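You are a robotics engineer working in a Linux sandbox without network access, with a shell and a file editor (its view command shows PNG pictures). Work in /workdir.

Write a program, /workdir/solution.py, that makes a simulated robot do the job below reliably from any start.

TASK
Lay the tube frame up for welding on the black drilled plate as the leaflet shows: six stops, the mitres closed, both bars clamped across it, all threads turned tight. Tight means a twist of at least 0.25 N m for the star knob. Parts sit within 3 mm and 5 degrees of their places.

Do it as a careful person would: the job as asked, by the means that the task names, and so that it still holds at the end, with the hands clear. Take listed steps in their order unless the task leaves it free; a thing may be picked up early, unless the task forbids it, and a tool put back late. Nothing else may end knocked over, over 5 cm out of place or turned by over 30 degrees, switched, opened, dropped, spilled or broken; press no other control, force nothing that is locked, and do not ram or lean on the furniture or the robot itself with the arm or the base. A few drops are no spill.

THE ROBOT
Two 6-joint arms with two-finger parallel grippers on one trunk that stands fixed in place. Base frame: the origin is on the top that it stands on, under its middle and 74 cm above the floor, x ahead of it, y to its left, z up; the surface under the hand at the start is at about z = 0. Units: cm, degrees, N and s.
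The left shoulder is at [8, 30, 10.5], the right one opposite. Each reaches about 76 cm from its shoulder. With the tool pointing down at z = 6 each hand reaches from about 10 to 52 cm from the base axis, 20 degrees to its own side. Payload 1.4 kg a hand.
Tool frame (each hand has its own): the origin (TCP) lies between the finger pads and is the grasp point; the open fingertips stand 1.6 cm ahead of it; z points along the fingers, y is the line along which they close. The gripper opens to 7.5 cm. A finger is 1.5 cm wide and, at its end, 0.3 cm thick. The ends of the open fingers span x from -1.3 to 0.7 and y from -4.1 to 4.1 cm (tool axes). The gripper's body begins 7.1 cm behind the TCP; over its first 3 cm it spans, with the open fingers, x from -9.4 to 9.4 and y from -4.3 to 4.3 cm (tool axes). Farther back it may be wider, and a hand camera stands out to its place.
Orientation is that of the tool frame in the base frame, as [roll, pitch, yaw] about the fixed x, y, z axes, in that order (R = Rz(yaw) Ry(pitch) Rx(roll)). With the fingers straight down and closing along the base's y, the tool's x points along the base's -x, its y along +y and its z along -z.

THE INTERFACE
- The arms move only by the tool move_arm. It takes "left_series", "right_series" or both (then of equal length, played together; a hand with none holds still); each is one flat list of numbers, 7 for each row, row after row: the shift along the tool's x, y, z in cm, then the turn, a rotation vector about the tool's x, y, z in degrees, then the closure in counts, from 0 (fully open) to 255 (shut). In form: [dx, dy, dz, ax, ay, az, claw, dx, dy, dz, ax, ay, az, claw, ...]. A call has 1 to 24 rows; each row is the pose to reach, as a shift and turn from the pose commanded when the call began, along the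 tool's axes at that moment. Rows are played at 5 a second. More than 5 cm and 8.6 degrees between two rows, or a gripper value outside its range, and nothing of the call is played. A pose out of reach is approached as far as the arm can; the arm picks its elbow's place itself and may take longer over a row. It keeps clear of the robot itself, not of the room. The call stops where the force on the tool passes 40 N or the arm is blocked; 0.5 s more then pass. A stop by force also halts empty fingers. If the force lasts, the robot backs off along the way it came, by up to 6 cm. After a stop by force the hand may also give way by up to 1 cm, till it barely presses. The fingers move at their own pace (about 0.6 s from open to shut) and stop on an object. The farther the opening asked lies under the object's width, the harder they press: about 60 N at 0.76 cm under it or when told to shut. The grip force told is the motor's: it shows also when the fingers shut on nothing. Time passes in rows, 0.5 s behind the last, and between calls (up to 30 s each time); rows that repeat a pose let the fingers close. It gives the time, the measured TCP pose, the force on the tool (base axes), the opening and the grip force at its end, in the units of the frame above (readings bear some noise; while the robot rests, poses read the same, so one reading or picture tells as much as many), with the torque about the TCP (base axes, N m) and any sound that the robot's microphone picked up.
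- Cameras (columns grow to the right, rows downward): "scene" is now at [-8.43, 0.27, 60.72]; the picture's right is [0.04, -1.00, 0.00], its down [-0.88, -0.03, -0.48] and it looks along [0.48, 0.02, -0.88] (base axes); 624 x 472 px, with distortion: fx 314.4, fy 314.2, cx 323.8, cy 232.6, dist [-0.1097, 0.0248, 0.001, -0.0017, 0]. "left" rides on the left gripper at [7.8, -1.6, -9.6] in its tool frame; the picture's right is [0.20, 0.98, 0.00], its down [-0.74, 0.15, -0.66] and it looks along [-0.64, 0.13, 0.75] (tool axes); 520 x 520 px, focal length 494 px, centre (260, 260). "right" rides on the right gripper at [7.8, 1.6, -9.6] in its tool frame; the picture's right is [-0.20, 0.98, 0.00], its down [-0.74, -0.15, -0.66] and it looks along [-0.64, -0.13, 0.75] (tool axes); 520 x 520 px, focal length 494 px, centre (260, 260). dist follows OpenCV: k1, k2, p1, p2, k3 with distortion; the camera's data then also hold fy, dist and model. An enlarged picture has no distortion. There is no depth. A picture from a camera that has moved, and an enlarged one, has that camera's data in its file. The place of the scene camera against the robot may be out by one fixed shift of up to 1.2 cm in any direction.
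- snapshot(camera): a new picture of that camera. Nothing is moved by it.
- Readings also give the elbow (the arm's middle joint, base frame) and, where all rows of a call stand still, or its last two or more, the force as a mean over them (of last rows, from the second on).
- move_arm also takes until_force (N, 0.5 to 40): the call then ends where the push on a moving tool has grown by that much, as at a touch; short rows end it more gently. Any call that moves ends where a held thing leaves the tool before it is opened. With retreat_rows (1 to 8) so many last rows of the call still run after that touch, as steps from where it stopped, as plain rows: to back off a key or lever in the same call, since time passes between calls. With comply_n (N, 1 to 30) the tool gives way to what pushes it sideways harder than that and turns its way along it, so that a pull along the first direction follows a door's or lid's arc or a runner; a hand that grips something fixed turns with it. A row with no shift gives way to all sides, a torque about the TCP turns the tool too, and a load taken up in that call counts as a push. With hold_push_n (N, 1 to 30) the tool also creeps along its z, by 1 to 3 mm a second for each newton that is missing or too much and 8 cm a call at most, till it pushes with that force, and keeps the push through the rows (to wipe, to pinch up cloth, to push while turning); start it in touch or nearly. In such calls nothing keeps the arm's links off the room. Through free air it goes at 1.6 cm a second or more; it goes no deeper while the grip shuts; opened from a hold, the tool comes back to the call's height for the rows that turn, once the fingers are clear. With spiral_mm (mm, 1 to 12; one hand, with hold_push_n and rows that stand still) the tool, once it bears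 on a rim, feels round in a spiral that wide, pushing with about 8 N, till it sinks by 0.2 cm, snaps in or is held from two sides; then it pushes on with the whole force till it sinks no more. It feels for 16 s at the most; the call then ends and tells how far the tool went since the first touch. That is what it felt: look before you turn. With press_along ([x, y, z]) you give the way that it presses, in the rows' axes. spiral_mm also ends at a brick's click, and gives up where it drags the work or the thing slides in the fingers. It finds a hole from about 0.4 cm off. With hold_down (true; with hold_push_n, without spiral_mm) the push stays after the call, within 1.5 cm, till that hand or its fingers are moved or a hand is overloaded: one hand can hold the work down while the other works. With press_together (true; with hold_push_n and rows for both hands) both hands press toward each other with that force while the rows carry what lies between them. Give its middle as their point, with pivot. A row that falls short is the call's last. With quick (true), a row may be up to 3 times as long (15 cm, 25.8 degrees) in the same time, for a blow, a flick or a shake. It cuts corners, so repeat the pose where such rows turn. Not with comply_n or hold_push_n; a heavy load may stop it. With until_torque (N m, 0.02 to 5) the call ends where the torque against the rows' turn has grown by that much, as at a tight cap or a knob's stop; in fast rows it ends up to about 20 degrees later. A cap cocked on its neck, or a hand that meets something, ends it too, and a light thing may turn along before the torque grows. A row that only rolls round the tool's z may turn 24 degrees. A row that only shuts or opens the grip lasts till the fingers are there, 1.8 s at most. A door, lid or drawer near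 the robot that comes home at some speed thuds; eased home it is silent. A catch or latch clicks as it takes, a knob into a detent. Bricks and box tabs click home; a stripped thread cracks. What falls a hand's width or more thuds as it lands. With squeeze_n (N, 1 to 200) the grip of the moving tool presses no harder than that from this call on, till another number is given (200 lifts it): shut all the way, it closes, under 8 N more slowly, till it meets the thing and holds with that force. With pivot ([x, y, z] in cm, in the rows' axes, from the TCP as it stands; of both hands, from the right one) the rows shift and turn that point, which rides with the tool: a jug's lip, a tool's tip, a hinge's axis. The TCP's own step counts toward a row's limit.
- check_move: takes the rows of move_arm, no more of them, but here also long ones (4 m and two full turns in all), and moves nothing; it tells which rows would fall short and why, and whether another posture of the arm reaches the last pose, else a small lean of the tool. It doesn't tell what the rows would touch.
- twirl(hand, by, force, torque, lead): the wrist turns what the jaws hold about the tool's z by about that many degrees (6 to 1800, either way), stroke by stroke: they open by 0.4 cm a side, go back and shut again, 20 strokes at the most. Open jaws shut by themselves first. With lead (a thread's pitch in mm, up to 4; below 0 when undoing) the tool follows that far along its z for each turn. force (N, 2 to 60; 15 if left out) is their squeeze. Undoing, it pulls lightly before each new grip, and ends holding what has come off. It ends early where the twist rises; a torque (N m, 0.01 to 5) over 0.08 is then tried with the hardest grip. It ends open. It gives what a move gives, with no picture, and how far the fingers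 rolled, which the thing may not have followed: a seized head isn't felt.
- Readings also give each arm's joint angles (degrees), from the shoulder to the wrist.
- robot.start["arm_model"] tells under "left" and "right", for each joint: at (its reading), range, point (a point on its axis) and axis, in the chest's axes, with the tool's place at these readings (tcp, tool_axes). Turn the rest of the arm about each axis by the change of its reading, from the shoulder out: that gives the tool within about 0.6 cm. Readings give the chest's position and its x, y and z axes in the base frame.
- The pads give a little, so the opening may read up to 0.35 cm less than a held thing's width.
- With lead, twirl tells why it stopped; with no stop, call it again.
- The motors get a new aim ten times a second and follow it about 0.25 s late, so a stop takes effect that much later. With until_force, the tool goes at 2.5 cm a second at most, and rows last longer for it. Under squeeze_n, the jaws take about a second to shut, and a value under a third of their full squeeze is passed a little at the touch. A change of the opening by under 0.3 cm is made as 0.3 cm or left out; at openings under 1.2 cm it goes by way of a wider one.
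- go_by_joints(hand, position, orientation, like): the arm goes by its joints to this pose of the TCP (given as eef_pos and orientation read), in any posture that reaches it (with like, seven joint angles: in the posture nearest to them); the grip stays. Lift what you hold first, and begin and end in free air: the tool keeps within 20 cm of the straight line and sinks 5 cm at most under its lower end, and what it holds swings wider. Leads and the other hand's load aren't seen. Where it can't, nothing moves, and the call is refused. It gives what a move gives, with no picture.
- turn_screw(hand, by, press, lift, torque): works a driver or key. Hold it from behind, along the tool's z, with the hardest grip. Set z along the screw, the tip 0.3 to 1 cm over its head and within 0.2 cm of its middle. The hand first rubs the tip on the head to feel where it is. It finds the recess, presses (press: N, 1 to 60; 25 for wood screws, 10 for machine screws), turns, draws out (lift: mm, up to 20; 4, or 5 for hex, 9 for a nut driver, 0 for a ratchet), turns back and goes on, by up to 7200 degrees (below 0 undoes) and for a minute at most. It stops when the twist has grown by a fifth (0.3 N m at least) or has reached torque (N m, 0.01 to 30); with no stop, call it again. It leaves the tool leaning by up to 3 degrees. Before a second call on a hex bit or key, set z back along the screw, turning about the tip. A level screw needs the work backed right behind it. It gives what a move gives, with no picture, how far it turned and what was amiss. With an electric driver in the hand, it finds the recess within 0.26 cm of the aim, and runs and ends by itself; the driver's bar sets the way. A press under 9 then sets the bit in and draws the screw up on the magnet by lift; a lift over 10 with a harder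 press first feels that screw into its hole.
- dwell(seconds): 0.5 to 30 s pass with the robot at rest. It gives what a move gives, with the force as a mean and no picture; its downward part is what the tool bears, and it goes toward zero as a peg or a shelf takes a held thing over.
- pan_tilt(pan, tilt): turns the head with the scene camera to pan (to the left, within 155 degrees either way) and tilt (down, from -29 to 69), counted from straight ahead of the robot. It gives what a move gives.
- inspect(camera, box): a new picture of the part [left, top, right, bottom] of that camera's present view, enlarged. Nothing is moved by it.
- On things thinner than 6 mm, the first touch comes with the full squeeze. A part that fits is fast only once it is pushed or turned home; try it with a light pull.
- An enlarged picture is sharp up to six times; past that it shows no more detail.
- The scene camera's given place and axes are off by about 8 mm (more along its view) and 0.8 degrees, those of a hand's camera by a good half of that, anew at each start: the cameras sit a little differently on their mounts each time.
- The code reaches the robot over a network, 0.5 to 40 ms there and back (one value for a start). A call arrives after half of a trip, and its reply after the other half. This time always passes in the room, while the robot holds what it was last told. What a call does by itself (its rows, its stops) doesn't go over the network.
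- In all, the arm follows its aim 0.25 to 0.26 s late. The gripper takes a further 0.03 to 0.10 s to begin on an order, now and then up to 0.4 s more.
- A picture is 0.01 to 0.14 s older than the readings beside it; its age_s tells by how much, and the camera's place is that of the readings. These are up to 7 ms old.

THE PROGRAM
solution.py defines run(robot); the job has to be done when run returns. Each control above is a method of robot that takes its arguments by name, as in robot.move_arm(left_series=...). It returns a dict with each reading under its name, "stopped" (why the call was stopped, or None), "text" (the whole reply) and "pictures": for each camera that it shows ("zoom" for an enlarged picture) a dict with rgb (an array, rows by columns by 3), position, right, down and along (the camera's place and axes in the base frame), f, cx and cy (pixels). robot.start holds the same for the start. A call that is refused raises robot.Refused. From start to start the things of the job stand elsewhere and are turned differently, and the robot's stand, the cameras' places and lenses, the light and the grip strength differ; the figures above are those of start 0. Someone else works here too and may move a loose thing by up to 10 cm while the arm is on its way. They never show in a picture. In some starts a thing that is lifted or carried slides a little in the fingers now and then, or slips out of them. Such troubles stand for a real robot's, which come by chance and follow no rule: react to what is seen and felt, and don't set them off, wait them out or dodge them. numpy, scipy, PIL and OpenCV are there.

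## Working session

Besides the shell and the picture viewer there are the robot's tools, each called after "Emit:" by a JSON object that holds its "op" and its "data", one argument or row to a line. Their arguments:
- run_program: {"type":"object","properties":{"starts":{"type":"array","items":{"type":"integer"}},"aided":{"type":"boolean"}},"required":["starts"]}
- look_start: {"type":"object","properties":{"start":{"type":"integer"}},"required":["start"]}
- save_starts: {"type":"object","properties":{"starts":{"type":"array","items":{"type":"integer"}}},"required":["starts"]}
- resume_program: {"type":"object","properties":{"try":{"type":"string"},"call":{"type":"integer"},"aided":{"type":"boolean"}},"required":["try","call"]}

Start 0 reads:
t: 0.0
left_eef_pos: [39.65, 29.6, 11.58]
left_orientation: [-179.6, -1.1, -179.9]
left_force: [0.3, -1.1, 0.0]
left_moment: [-0.01, -0.04, 0.02]
left_opening: 7.5
left_grasp_force: 0.0
left_joint angles: [0.4, 25.3, 0.0, 75.8, 79.9, 89.6, 0.5]
left_elbow: [19.29, 29.91, 34.42]
right_eef_pos: [39.79, -29.66, 12.1]
right_orientation: [179.5, -1.5, -179.1]
right_force: [-0.4, -0.4, 0.0]
right_moment: [0.0, -0.02, -0.02]
right_opening: 7.5
right_grasp_force: 0.2
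right_joint angles: [0.4, 26.2, 0.0, 73.4, 81.8, 89.6, -0.5]
right_elbow: [19.7, -29.92, 34.19]
chest position: [-0.0, 0.0, 10.5]
chest axes: [[1.0, 0.0, 0.0], [0.0, 1.0, 0.0], [0.0, 0.0, 1.0]]
head pan, tilt: [2.1, 61.4]
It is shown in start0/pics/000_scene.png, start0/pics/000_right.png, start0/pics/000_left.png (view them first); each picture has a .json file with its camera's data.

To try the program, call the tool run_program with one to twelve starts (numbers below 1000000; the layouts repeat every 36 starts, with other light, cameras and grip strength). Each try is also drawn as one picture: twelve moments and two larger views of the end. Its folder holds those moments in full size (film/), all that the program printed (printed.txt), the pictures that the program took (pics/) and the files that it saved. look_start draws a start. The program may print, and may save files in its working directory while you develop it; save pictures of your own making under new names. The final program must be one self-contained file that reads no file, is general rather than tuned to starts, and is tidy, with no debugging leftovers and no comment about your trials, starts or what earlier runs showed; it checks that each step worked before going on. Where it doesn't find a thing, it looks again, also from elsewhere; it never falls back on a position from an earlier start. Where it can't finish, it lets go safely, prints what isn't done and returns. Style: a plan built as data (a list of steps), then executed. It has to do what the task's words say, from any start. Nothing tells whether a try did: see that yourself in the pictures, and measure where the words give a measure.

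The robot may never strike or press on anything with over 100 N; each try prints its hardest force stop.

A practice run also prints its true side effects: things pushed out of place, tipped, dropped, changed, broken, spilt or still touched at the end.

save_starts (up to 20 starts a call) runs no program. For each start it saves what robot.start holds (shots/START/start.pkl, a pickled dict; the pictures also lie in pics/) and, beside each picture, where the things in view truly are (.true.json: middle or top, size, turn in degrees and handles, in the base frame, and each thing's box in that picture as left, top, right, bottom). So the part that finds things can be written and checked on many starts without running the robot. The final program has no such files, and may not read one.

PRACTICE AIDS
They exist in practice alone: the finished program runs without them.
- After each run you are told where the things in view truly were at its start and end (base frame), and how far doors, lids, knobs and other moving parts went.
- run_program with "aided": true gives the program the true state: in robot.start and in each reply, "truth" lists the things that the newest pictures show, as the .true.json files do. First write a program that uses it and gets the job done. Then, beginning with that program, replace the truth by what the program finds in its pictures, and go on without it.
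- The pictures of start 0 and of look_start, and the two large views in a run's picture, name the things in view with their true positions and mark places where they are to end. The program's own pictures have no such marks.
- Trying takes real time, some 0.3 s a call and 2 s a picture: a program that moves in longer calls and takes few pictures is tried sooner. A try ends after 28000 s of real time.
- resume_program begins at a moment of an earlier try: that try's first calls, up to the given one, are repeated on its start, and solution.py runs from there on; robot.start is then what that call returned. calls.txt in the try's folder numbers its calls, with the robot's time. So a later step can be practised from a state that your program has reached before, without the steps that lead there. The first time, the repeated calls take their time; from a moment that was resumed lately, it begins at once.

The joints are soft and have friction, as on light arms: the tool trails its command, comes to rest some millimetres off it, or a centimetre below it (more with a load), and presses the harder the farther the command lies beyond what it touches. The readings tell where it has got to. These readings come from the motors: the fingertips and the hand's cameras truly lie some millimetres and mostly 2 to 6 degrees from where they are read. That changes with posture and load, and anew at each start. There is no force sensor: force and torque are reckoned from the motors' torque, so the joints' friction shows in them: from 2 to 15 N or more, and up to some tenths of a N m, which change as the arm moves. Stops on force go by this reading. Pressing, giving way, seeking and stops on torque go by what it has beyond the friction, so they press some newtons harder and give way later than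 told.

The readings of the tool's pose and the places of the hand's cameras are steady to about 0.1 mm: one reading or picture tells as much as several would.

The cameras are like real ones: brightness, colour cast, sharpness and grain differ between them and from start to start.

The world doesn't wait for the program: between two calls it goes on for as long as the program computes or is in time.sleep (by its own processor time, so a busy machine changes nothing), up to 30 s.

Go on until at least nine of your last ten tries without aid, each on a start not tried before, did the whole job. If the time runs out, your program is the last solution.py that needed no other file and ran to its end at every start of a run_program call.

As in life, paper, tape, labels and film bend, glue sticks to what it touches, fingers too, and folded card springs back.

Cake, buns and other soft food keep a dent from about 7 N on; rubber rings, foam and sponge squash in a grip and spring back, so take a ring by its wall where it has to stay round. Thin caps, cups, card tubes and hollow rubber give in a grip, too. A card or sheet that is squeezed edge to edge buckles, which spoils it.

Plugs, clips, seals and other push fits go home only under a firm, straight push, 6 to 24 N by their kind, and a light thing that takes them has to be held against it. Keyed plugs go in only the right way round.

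```bash
cd /workdir; ls -laR . | head -50; cat start0/pics/*.json; nproc; python3 -V; pip list 2>/dev/null
```

```text
.:
total 16
drwxr-xr-x  4 agent agent 4096 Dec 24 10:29 .
drwxr-xr-x 22 root  root  4096 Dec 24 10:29 ..
drwxr-xr-x  2 agent agent 4096 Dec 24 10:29 pics
drwxr-xr-x  3 agent agent 4096 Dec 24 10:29 start0

./pics:
total 8
drwxr-xr-x 2 agent agent 4096 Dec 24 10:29 .
drwxr-xr-x 4 agent agent 4096 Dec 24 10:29 ..

./start0:
total 12
drwxr-xr-x 3 agent agent 4096 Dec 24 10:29 .
drwxr-xr-x 4 agent agent 4096 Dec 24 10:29 ..
drwxr-xr-x 2 agent agent 4096 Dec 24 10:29 pics

./start0/pics:
total 1144
drwxr-xr-x 2 agent agent   4096 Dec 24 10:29 .
drwxr-xr-x 3 agent agent   4096 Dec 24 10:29 ..
-rw-r--r-- 1 agent agent    195 Jan  1  1970 000_left.json
-rw-r--r-- 1 agent agent 396648 Jan  1  1970 000_left.png
-rw-r--r-- 1 agent agent    197 Jan  1  1970 000_right.json
-rw-r--r-- 1 agent agent 329894 Jan  1  1970 000_right.png
-rw-r--r-- 1 agent agent    270 Jan  1  1970 000_scene.json
-rw-r--r-- 1 agent agent 418994 Jan  1  1970 000_scene.png
{"position": [31.97, 28.11, 21.29], "right": [-0.203, 0.9792, -0.0036], "down": [0.7515, 0.1581, 0.6405], "along": [0.6278, 0.1273, -0.7679], "f": 494.0, "cx": 260.0, "cy": 260.0, "age_s": 0.105}{"position": [32.13, -28.16, 21.88], "right": [0.1882, 0.9821, 0.0015], "down": [0.7581, -0.1463, 0.6356], "along": [0.6244, -0.1185, -0.7721], "f": 494.0, "cx": 260.0, "cy": 260.0, "age_s": 0.099}{"position": [-8.43, 0.27, 60.72], "right": [0.0365, -0.9993, 0.0], "down": [-0.8774, -0.032, -0.4786], "along": [0.4783, 0.0175, -0.878], "f": 314.4, "cx": 323.8, "cy": 232.6, "fy": 314.2, "dist": [-0.1097, 0.0248, 0.001, -0.0017, 0], "model": "radial", "age_s": 0.106}2
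Python 3.13.15
```

View /workdir/start0/pics/000_scene.png

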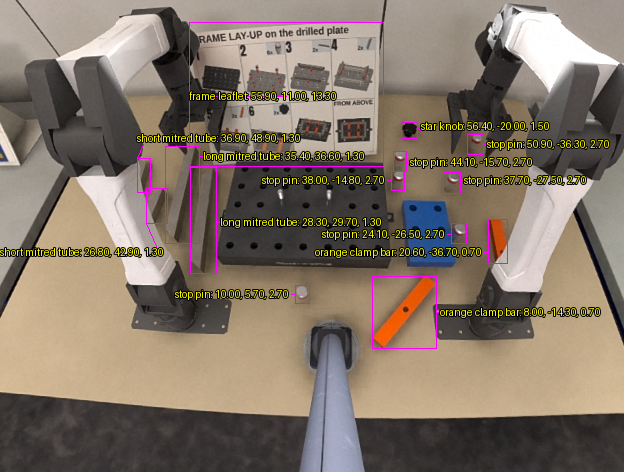

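View /workdir/start0/pics/000_right.png

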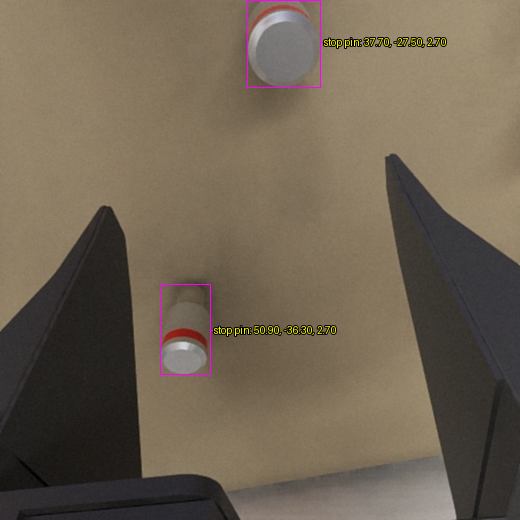

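View /workdir/start0/pics/000_left.png

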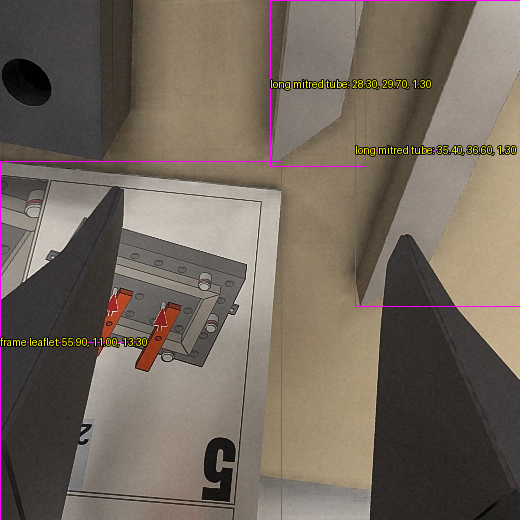

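```bash
cd /workdir; cat > solution.py <<'E'
def run(robot):
    print({k:(v if k not in('pictures',) else list(v)) for k,v in robot.start.items()})
    print(dir(robot))
    for b in ([185,15,390,170],[190,25,290,100],[285,25,385,100],[190,90,290,165],[285,90,385,165],[210,150,400,290],[380,110,520,280]):
        r=robot.inspect(camera="scene",box=b)
        print(r['text']); print({k:(v if k!='rgb' else v.shape) for k,v in r['pictures']['zoom'].items()})
E
```

```text
(no output)
```

Emit:
{"op": "run_program", "data": {
  "starts": [0],
  "aided": true
}}

```text
start 0: the program ran to its end; ended at 0 s after 7 calls; force stops 0; side effects: none; picture: runs/001_start0/film.png
truly, at the start (base frame, cm): stop pin middle [38.0, -14.8, 2.7], turned -18.0 degrees; stop pin middle [37.7, -27.5, 2.7], turned 29.0 degrees; stop pin middle [10.0, 5.7, 2.7], turned 88.0 degrees; stop pin middle [50.9, -36.3, 2.7], turned 85.0 degrees; stop pin middle [44.1, -15.7, 2.7], turned 89.0 degrees; stop pin middle [24.1, -26.5, 2.7], turned 148.0 degrees; long mitred tube middle [28.3, 29.7, 1.3], turned 6.0 degrees; long mitred tube middle [35.4, 36.6, 1.3], turned 4.0 degrees; short mitred tube middle [26.8, 42.9, 1.3], turned -4.0 degrees; short mitred tube middle [36.9, 48.9, 1.3], turned -175.0 degrees; orange clamp bar middle [8.0, -14.3, 0.7], turned -132.0 degrees; orange clamp bar middle [20.6, -36.7, 0.7], turned -94.0 degrees; star knob middle [56.4, -20.0, 1.5], turned 64.0 degrees; frame leaflet middle [55.9, 11.0, 13.3], turned -84.0 degrees
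truly, at the end (base frame, cm): stop pin middle [38.0, -14.8, 2.7], turned -18.0 degrees; stop pin middle [37.7, -27.5, 2.7], turned 29.0 degrees; stop pin middle [10.0, 5.7, 2.7], turned 88.0 degrees; stop pin middle [50.9, -36.3, 2.7], turned 85.0 degrees; stop pin middle [44.1, -15.7, 2.7], turned 89.0 degrees; stop pin middle [24.1, -26.5, 2.7], turned 148.0 degrees; long mitred tube middle [28.3, 29.7, 1.3], turned 6.0 degrees; long mitred tube middle [35.4, 36.6, 1.3], turned 4.0 degrees; short mitred tube middle [26.8, 42.9, 1.3], turned -4.0 degrees; short mitred tube middle [36.9, 48.9, 1.3], turned -175.0 degrees; orange clamp bar middle [8.0, -14.3, 0.7], turned -132.0 degrees; orange clamp bar middle [20.6, -36.7, 0.7], turned -94.0 degrees; star knob middle [56.4, -20.0, 1.5], turned 64.0 degrees; frame leaflet middle [55.9, 11.0, 13.3], turned -84.0 degrees
r__', '__doc__', '__eq__', '__firstlineno__', '__format__', '__ge__', '__getattr__', '__getattribute__', '__getstate__', '__gt__', '__hash__', '__init__', '__init_subclass__', '__le__', '__lt__', '__module__', '__ne__', '__new__', '__reduce__', '__reduce_ex__', '__repr__', '__setattr__', '__sizeof__', '__static_attributes__', '__str__', '__subclasshook__', '__weakref__', '_answer', '_n', 'start']
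2.75 times; it has an f, cx and cy of its own
{'position': array([-8.43,  0.27, 60.72]), 'right': array([ 0.0365, -0.9993,  0.    ]), 'down': array([-0.8774, -0.032 , -0.4786]), 'along': array([ 0.4783,  0.0175, -0.878 ]), 'f': 863.9, 'cx': 419.3, 'cy': 644.1, 'age_s': 0.102, 'rgb': (471, 624, 3)}
5.43 times; it has an f, cx and cy of its own
{'position': array([-8.43,  0.27, 60.72]), 'right': array([ 0.0365, -0.9993,  0.    ]), 'down': array([-0.8774, -0.032 , -0.4786]), 'along': array([ 0.4783,  0.0175, -0.878 ]), 'f': 1706.4, 'cx': 792.5, 'cy': 1207.0, 'age_s': 0.122, 'rgb': (471, 624, 3)}
5.60 times; it has an f, cx and cy of its own
{'position': array([-8.43,  0.27, 60.72]), 'right': array([ 0.0365, -0.9993,  0.    ]), 'down': array([-0.8774, -0.032 , -0.4786]), 'along': array([ 0.4783,  0.0175, -0.878 ]), 'f': 1761.4, 'cx': 243.6, 'cy': 1230.2, 'age_s': 0.099, 'rgb': (471, 624, 3)}
5.83 times; it has an f, cx and cy of its own
{'position': array([-8.43,  0.27, 60.72]), 'right': array([ 0.0365, -0.9993,  0.    ]), 'down': array([-0.8774, -0.032 , -0.4786]), 'along': array([ 0.4783,  0.0175, -0.878 ]), 'f': 1832.6, 'cx': 817.1, 'cy': 868.2, 'age_s': 0.119, 'rgb': (471, 624, 3)}
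5.97 times; it has an f, cx and cy of its own
{'position': array([-8.43,  0.27, 60.72]), 'right': array([ 0.0365, -0.9993,  0.    ]), 'down': array([-0.8774, -0.032 , -0.4786]), 'along': array([ 0.4783,  0.0175, -0.878 ]), 'f': 1878.2, 'cx': 241.9, 'cy': 877.5, 'age_s': 0.106, 'rgb': (471, 624, 3)}
3.22 times; it has an f, cx and cy of its own
{'position': array([-8.43,  0.27, 60.72]), 'right': array([ 0.0365, -0.9993,  0.    ]), 'down': array([-0.8774, -0.032 , -0.4786]), 'along': array([ 0.4783,  0.0175, -0.878 ]), 'f': 1013.2, 'cx': 374.2, 'cy': 277.7, 'age_s': 0.093, 'rgb': (471, 624, 3)}
2.61 times; it has an f, cx and cy of its own
{'position': array([-8.43,  0.27, 60.72]), 'right': array([ 0.0365, -0.9993,  0.    ]), 'down': array([-0.8774, -0.032 , -0.4786]), 'along': array([ 0.4783,  0.0175, -0.878 ]), 'f': 820.5, 'cx': -35.0, 'cy': 341.6, 'age_s': 0.103, 'rgb': (471, 624, 3)}
```

Emit:
{"op": "save_starts", "data": {
  "starts": [0,1,2,3,4,5,6,7,8,9,10,11,12,13,14,15,16,17]
}}

```text
shots/0: start.pkl, pics/000_scene.true.json, pics/000_right.true.json, pics/000_left.true.json
shots/1: start.pkl, pics/000_scene.true.json, pics/000_right.true.json, pics/000_left.true.json
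shots/2: start.pkl, pics/000_scene.true.json, pics/000_right.true.json, pics/000_left.true.json
shots/3: start.pkl, pics/000_scene.true.json, pics/000_right.true.json, pics/000_left.true.json
shots/4: start.pkl, pics/000_scene.true.json, pics/000_right.true.json, pics/000_left.true.json
shots/5: start.pkl, pics/000_scene.true.json, pics/000_right.true.json, pics/000_left.true.json
shots/6: start.pkl, pics/000_scene.true.json, pics/000_right.true.json, pics/000_left.true.json
shots/7: start.pkl, pics/000_scene.true.json, pics/000_right.true.json, pics/000_left.true.json
shots/8: start.pkl, pics/000_scene.true.json, pics/000_right.true.json, pics/000_left.true.json
shots/9: start.pkl, pics/000_scene.true.json, pics/000_right.true.json, pics/000_left.true.json
shots/10: start.pkl, pics/000_scene.true.json, pics/000_right.true.json, pics/000_left.true.json
shots/11: start.pkl, pics/000_scene.true.json, pics/000_right.true.json, pics/000_left.true.json
shots/12: start.pkl, pics/000_scene.true.json, pics/000_right.true.json, pics/000_left.true.json
shots/13: start.pkl, pics/000_scene.true.json, pics/000_right.true.json, pics/000_left.true.json
shots/14: start.pkl, pics/000_scene.true.json, pics/000_right.true.json, pics/000_left.true.json
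shots/15: start.pkl, pics/000_scene.true.json, pics/000_right.true.json, pics/000_left.true.json
shots/16: start.pkl, pics/000_scene.true.json, pics/000_right.true.json, pics/000_left.true.json
shots/17: start.pkl, pics/000_scene.true.json, pics/000_right.true.json, pics/000_left.true.json
```

```bash
cd /workdir; ls -R runs/001_start0 | head -60; head -c 9000 runs/001_start0/printed.txt; cat runs/001_start0/calls.txt; cat shots/0/pics/000_scene.true.json
```

```text
runs/001_start0:
calls.txt
film
film.png
pics
printed.txt
solution.py

runs/001_start0/film:
00_0s.png
01_0s.png
02_0s.png
03_0s.png
04_0s.png
05_0s.png
06_0s.png
07_0s.png
08_0s.png
09_0s.png
10_0s.png
11_0s.png

runs/001_start0/pics:
000_left.json
000_left.png
000_right.json
000_right.png
000_scene.json
000_scene.png
001_zoom.json
001_zoom.png
002_zoom.json
002_zoom.png
003_zoom.json
003_zoom.png
004_zoom.json
004_zoom.png
005_zoom.json
005_zoom.png
006_zoom.json
006_zoom.png
007_zoom.json
007_zoom.png
{'stopped': None, 'text': 't: 0.0\nleft_eef_pos: [39.65, 29.6, 11.58]\nleft_orientation: [-179.6, -1.1, -179.9]\nleft_force: [0.3, -1.1, 0.0]\nleft_moment: [-0.01, -0.04, 0.02]\nleft_opening: 7.5\nleft_grasp_force: 0.0\nleft_joint angles: [0.4, 25.3, 0.0, 75.8, 79.9, 89.6, 0.5]\nleft_elbow: [19.29, 29.91, 34.42]\nright_eef_pos: [39.79, -29.66, 12.1]\nright_orientation: [179.5, -1.5, -179.1]\nright_force: [-0.4, -0.4, 0.0]\nright_moment: [0.0, -0.02, -0.02]\nright_opening: 7.5\nright_grasp_force: 0.2\nright_joint angles: [0.4, 26.2, 0.0, 73.4, 81.8, 89.6, -0.5]\nright_elbow: [19.7, -29.92, 34.19]\nchest position: [-0.0, 0.0, 10.5]\nchest axes: [[1.0, 0.0, 0.0], [0.0, 1.0, 0.0], [0.0, 0.0, 1.0]]\nhead pan, tilt: [2.1, 61.4]', 't': 0.0, 'left_eef_pos': [39.65, 29.6, 11.58], 'left_orientation': [-179.6, -1.1,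 -179.9], 'left_force': [0.3, -1.1, 0.0], 'left_moment': [-0.01, -0.04, 0.02], 'left_opening': 7.5, 'left_grasp_force': 0.0, 'left_joint angles': [0.4, 25.3, 0.0, 75.8, 79.9, 89.6, 0.5], 'left_elbow': [19.29, 29.91, 34.42], 'right_eef_pos': [39.79, -29.66, 12.1], 'right_orientation': [179.5, -1.5, -179.1], 'right_force': [-0.4, -0.4, 0.0], 'right_moment': [0.0, -0.02, -0.02], 'right_opening': 7.5, 'right_grasp_force': 0.2, 'right_joint angles': [0.4, 26.2, 0.0, 73.4, 81.8, 89.6, -0.5], 'right_elbow': [19.7, -29.92, 34.19], 'chest position': [-0.0, 0.0, 10.5], 'chest axes': [[1.0, 0.0, 0.0], [0.0, 1.0, 0.0], [0.0, 0.0, 1.0]], 'head pan, tilt': [2.1, 61.4], 'truth': [{'name': 'stop pin', 'centre': [38.0, -14.8, 2.7], 'size': [2.4, 2.4, 5.4], 'yaw': -18.0, 'tilt': 0, 'foot_top_z': [0.0, 5.4]}, {'name': 'stop pin', 'centre': [37.7, -27.5, 2.7], 'size': [2.4, 2.4, 5.4], 'yaw': 29.0, 'tilt': 0, 'foot_top_z': [0.0, 5.4]}, {'name': 'stop pin', 'centre': [10.0, 5.7, 2.7], 'size': [2.4, 2.4, 5.4], 'yaw': 88.0, 'tilt': 0, 'foot_top_z': [0.0, 5.4]}, {'name': 'stop pin', 'centre': [50.9, -36.3, 2.7], 'size': [2.4, 2.4, 5.4], 'yaw': 85.0, 'tilt': 0, 'foot_top_z': [0.0, 5.4]}, {'name': 'stop pin', 'centre': [44.1, -15.7, 2.7], 'size': [2.4, 2.4, 5.4], 'yaw': 89.0, 'tilt': 0, 'foot_top_z': [0.0, 5.4]}, {'name': 'stop pin', 'centre': [24.1, -26.5, 2.7], 'size': [2.4, 2.4, 5.4], 'yaw': 148.0, 'tilt': 0, 'foot_top_z': [0.0, 5.4]}, {'name': 'long mitred tube', 'centre': [28.3, 29.7, 1.3], 'size': [27.4, 2.5, 2.5], 'yaw': 6.0, 'tilt': 0, 'foot_top_z': [0.0, 2.5]}, {'name': 'long mitred tube', 'centre': [35.4, 36.6, 1.3], 'size': [27.4, 2.5, 2.5], 'yaw': 4.0, 'tilt': 0, 'foot_top_z': [0.0, 2.5]}, {'name': 'short mitred tube', 'centre': [26.8, 42.9, 1.3], 'size': [17.4, 2.5, 2.5], 'yaw': -4.0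, 'tilt': 0, 'foot_top_z': [0.0, 2.5]}, {'name': 'short mitred tube', 'centre': [36.9, 48.9, 1.3], 'size': [17.4, 2.5, 2.5], 'yaw': -175.0, 'tilt': 0, 'foot_top_z': [0.0, 2.5]}, {'name': 'orange clamp bar', 'centre': [8.0, -14.3, 0.7], 'size': [2.6, 16.8, 1.4], 'yaw': -132.0, 'tilt': 0, 'foot_top_z': [0.0, 1.4]}, {'name': 'orange clamp bar', 'centre': [20.6, -36.7, 0.7], 'size': [2.6, 16.8, 1.4], 'yaw': -94.0, 'tilt': 0, 'foot_top_z': [0.0, 1.4]}, {'name': 'star knob', 'centre': [56.4, -20.0, 1.5], 'size': [4.0, 4.0, 3.0], 'yaw': 64.0, 'tilt': 0, 'foot_top_z': [0.0, 3.0]}, {'name': 'frame leaflet', 'centre': [55.9, 11.0, 13.3], 'size': [42.0, 19.3, 26.5], 'yaw': -84.0, 'tilt': 0, 'foot_top_z': [0.0, 26.5]}], 'pictures': ['scene', 'right', 'left'], 'arm_model': {'left': {'at': [0.42, 25.34, 0.0, 75.8, 79.94, 89.6, 0.48], 'range': [[-148.0, 173.0], [-88.0, 118.0], [0.0, 0.0], [2.0, 175.0], [-88.0, 88.0], [2.0, 178.0], [-118.0, 118.0]], 'point': [[6.0, 30.0, -4.09], [8.0, 29.98, 0.0], [8.0, 29.98, 0.0], [19.3, 29.9, 23.86], [44.5, 29.71, 25.02], [48.31, 29.69, 17.54], [44.29, 29.69, 14.09]], 'axis': [[0.0, 0.0, -1.0], [0.0074, 1.0, 0.0], [0.0, 0.0, 0.0], [0.0074, 1.0, 0.0], [0.0074, 1.0, 0.0], [0.9998, -0.0074, -0.0188], [0.0189, 0.0069, 0.9998]], 'slides': [False, False, False, False, False, False, False], 'tcp': [39.64, 29.6, 1.07], 'tool_axes': [[-0.9998, -0.001, 0.0189], [-0.0011, 1.0, -0.0069], [-0.0189, -0.0069, -0.9998]]}, 'right': {'at': [0.43, 26.2, 0.0, 73.44, 81.81, 89.56, -0.49], 'range': [[-148.0, 173.0], [-88.0, 118.0], [0.0, 0.0], [2.0, 175.0], [-88.0, 88.0], [2.0, 178.0], [-118.0, 118.0]], 'point': [[6.0, -30.0, -4.09], [8.0, -29.98, 0.0], [8.0, -29.98, 0.0], [19.66, -29.9, 23.69], [44.81, -29.71, 25.5], [48.57, -29.68, 18.0], [44.54, -29.69, 14.57]], 'axis':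 [[0.0, 0.0, 1.0], [-0.0075, 1.0, 0.0], [0.0, 0.0, 0.0], [-0.0075, 1.0, 0.0], [-0.0075, 1.0, 0.0], [-0.9997, -0.0074, 0.0254], [-0.0255, 0.0075, -0.9996]], 'slides': [False, False, False, False, False, False, False], 'tcp': [39.8, -29.66, 1.59], 'tool_axes': [[-0.9996, -0.0161, 0.0254], [-0.0159, 0.9998, 0.0079], [-0.0255, 0.0075, -0.9996]]}}}
['Refused', '__class__', '__delattr__', '__dict__', '__dir__', '__doc__', '__eq__', '__firstlineno__', '__format__', '__ge__', '__getattr__', '__getattribute__', '__getstate__', '__gt__', '__hash__', '__init__', '__init_subclass__', '__le__', '__lt__', '__module__', '__ne__', '__new__', '__reduce__', '__reduce_ex__', '__repr__', '__setattr__', '__sizeof__', '__static_attributes__', '__str__', '__subclasshook__', '__weakref__', '_answer', '_n', 'start']
2.75 times; it has an f, cx and cy of its own
{'position': array([-8.43,  0.27, 60.72]), 'right': array([ 0.0365, -0.9993,  0.    ]), 'down': array([-0.8774, -0.032 , -0.4786]), 'along': array([ 0.4783,  0.0175, -0.878 ]), 'f': 863.9, 'cx': 419.3, 'cy': 644.1, 'age_s': 0.102, 'rgb': (471, 624, 3)}
5.43 times; it has an f, cx and cy of its own
{'position': array([-8.43,  0.27, 60.72]), 'right': array([ 0.0365, -0.9993,  0.    ]), 'down': array([-0.8774, -0.032 , -0.4786]), 'along': array([ 0.4783,  0.0175, -0.878 ]), 'f': 1706.4, 'cx': 792.5, 'cy': 1207.0, 'age_s': 0.122, 'rgb': (471, 624, 3)}
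5.60 times; it has an f, cx and cy of its own
{'position': array([-8.43,  0.27, 60.72]), 'right': array([ 0.0365, -0.9993,  0.    ]), 'down': array([-0.8774, -0.032 , -0.4786]), 'along': array([ 0.4783,  0.0175, -0.878 ]), 'f': 1761.4, 'cx': 243.6, 'cy': 1230.2, 'age_s': 0.099, 'rgb': (471, 624, 3)}
5.83 times; it has an f, cx and cy of its own
{'position': array([-8.43,  0.27, 60.72]), 'right': array([ 0.0365, -0.9993,  0.    ]), 'down': array([-0.8774, -0.032 , -0.4786]), 'along': array([ 0.4783,  0.0175, -0.878 ]), 'f': 1832.6, 'cx': 817.1, 'cy': 868.2, 'age_s': 0.119, 'rgb': (471, 624, 3)}
5.97 times; it has an f, cx and cy of its own
{'position': array([-8.43,  0.27, 60.72]), 'right': array([ 0.0365, -0.9993,  0.    ]), 'down': array([-0.8774, -0.032 , -0.4786]), 'along': array([ 0.4783,  0.0175, -0.878 ]), 'f': 1878.2, 'cx': 241.9, 'cy': 877.5, 'age_s': 0.106, 'rgb': (471, 624, 3)}
3.22 times; it has an f, cx and cy of its own
{'position': array([-8.43,  0.27, 60.72]), 'right': array([ 0.0365, -0.9993,  0.    ]), 'down': array([-0.8774, -0.032 , -0.4786]), 'along': array([ 0.4783,  0.0175, -0.878 ]), 'f': 1013.2, 'cx': 374.2, 'cy': 277.7, 'age_s': 0.093, 'rgb': (471, 624, 3)}
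2.61 times; it has an f, cx and cy of its own
{'position': array([-8.43,  0.27, 60.72]), 'right': array([ 0.0365, -0.9993,  0.    ]), 'down': array([-0.8774, -0.032 , -0.4786]), 'along': array([ 0.4783,  0.0175, -0.878 ]), 'f': 820.5, 'cx': -35.0, 'cy': 341.6, 'age_s': 0.103, 'rgb': (471, 624, 3)}
1 0.0 s inspect
2 0.1 s inspect
3 0.1 s inspect
4 0.1 s inspect
5 0.1 s inspect
6 0.1 s inspect
7 0.1 s inspect
{"time_s": 0.0, "things": [{"name": "stop pin", "centre": [38.0, -14.8, 2.7], "size": [2.4, 2.4, 5.4], "yaw": -18.0, "tilt": 0, "foot_top_z": [0.0, 5.4], "box": [391, 171, 404, 190]}, {"name": "stop pin", "centre": [37.7, -27.5, 2.7], "size": [2.4, 2.4, 5.4], "yaw": 29.0, "tilt": 0, "foot_top_z": [0.0, 5.4], "box": [443, 172, 460, 193]}, {"name": "stop pin", "centre": [10.0, 5.7, 2.7], "size": [2.4, 2.4, 5.4], "yaw": 88.0, "tilt": 0, "foot_top_z": [0.0, 5.4], "box": [295, 285, 309, 303]}, {"name": "stop pin", "centre": [50.9, -36.3, 2.7], "size": [2.4, 2.4, 5.4], "yaw": 85.0, "tilt": 0, "foot_top_z": [0.0, 5.4], "box": [467, 134, 483, 154]}, {"name": "stop pin", "centre": [44.1, -15.7, 2.7], "size": [2.4, 2.4, 5.4], "yaw": 89.0, "tilt": 0, "foot_top_z": [0.0, 5.4], "box": [393, 151, 406, 171]}, {"name": "stop pin", "centre": [24.1, -26.5, 2.7], "size": [2.4, 2.4, 5.4], "yaw": 148.0, "tilt": 0, "foot_top_z": [0.0, 5.4], "box": [451, 223, 466, 243]}, {"name": "long mitred tube", "centre": [28.3, 29.7, 1.3], "size": [27.4, 2.5, 2.5], "yaw": 6.0, "tilt": 0, "foot_top_z": [0.0, 2.5], "box": [190, 167, 216, 273]}, {"name": "long mitred tube", "centre": [35.4, 36.6, 1.3], "size": [27.4, 2.5, 2.5], "yaw": 4.0, "tilt": 0, "foot_top_z": [0.0, 2.5], "box": [165, 146, 199, 243]}, {"name": "short mitred tube", "centre": [26.8, 42.9, 1.3], "size": [17.4, 2.5, 2.5], "yaw": -4.0, "tilt":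 0, "foot_top_z": [0.0, 2.5], "box": [146, 188, 167, 223]}, {"name": "short mitred tube", "centre": [36.9, 48.9, 1.3], "size": [17.4, 2.5, 2.5], "yaw": -175.0, "tilt": 0, "foot_top_z": [0.0, 2.5], "box": [137, 158, 150, 192]}, {"name": "orange clamp bar", "centre": [8.0, -14.3, 0.7], "size": [2.6, 16.8, 1.4], "yaw": -132.0, "tilt": 0, "foot_top_z": [0.0, 1.4], "box": [372, 276, 436, 348]}, {"name": "orange clamp bar", "centre": [20.6, -36.7, 0.7], "size": [2.6, 16.8, 1.4], "yaw": -94.0, "tilt": 0, "foot_top_z": [0.0, 1.4], "box": [488, 219, 507, 263]}, {"name": "star knob", "centre": [56.4, -20.0, 1.5], "size": [4.0, 4.0, 3.0], "yaw": 64.0, "tilt": 0, "foot_top_z": [0.0, 3.0], "box": [401, 122, 417, 138]}, {"name": "frame leaflet", "centre": [55.9, 11.0, 13.3], "size": [42.0, 19.3, 26.5], "yaw": -84.0, "tilt": 0, "foot_top_z": [0.0, 26.5], "box": [189, 22, 383, 166]}]}
```

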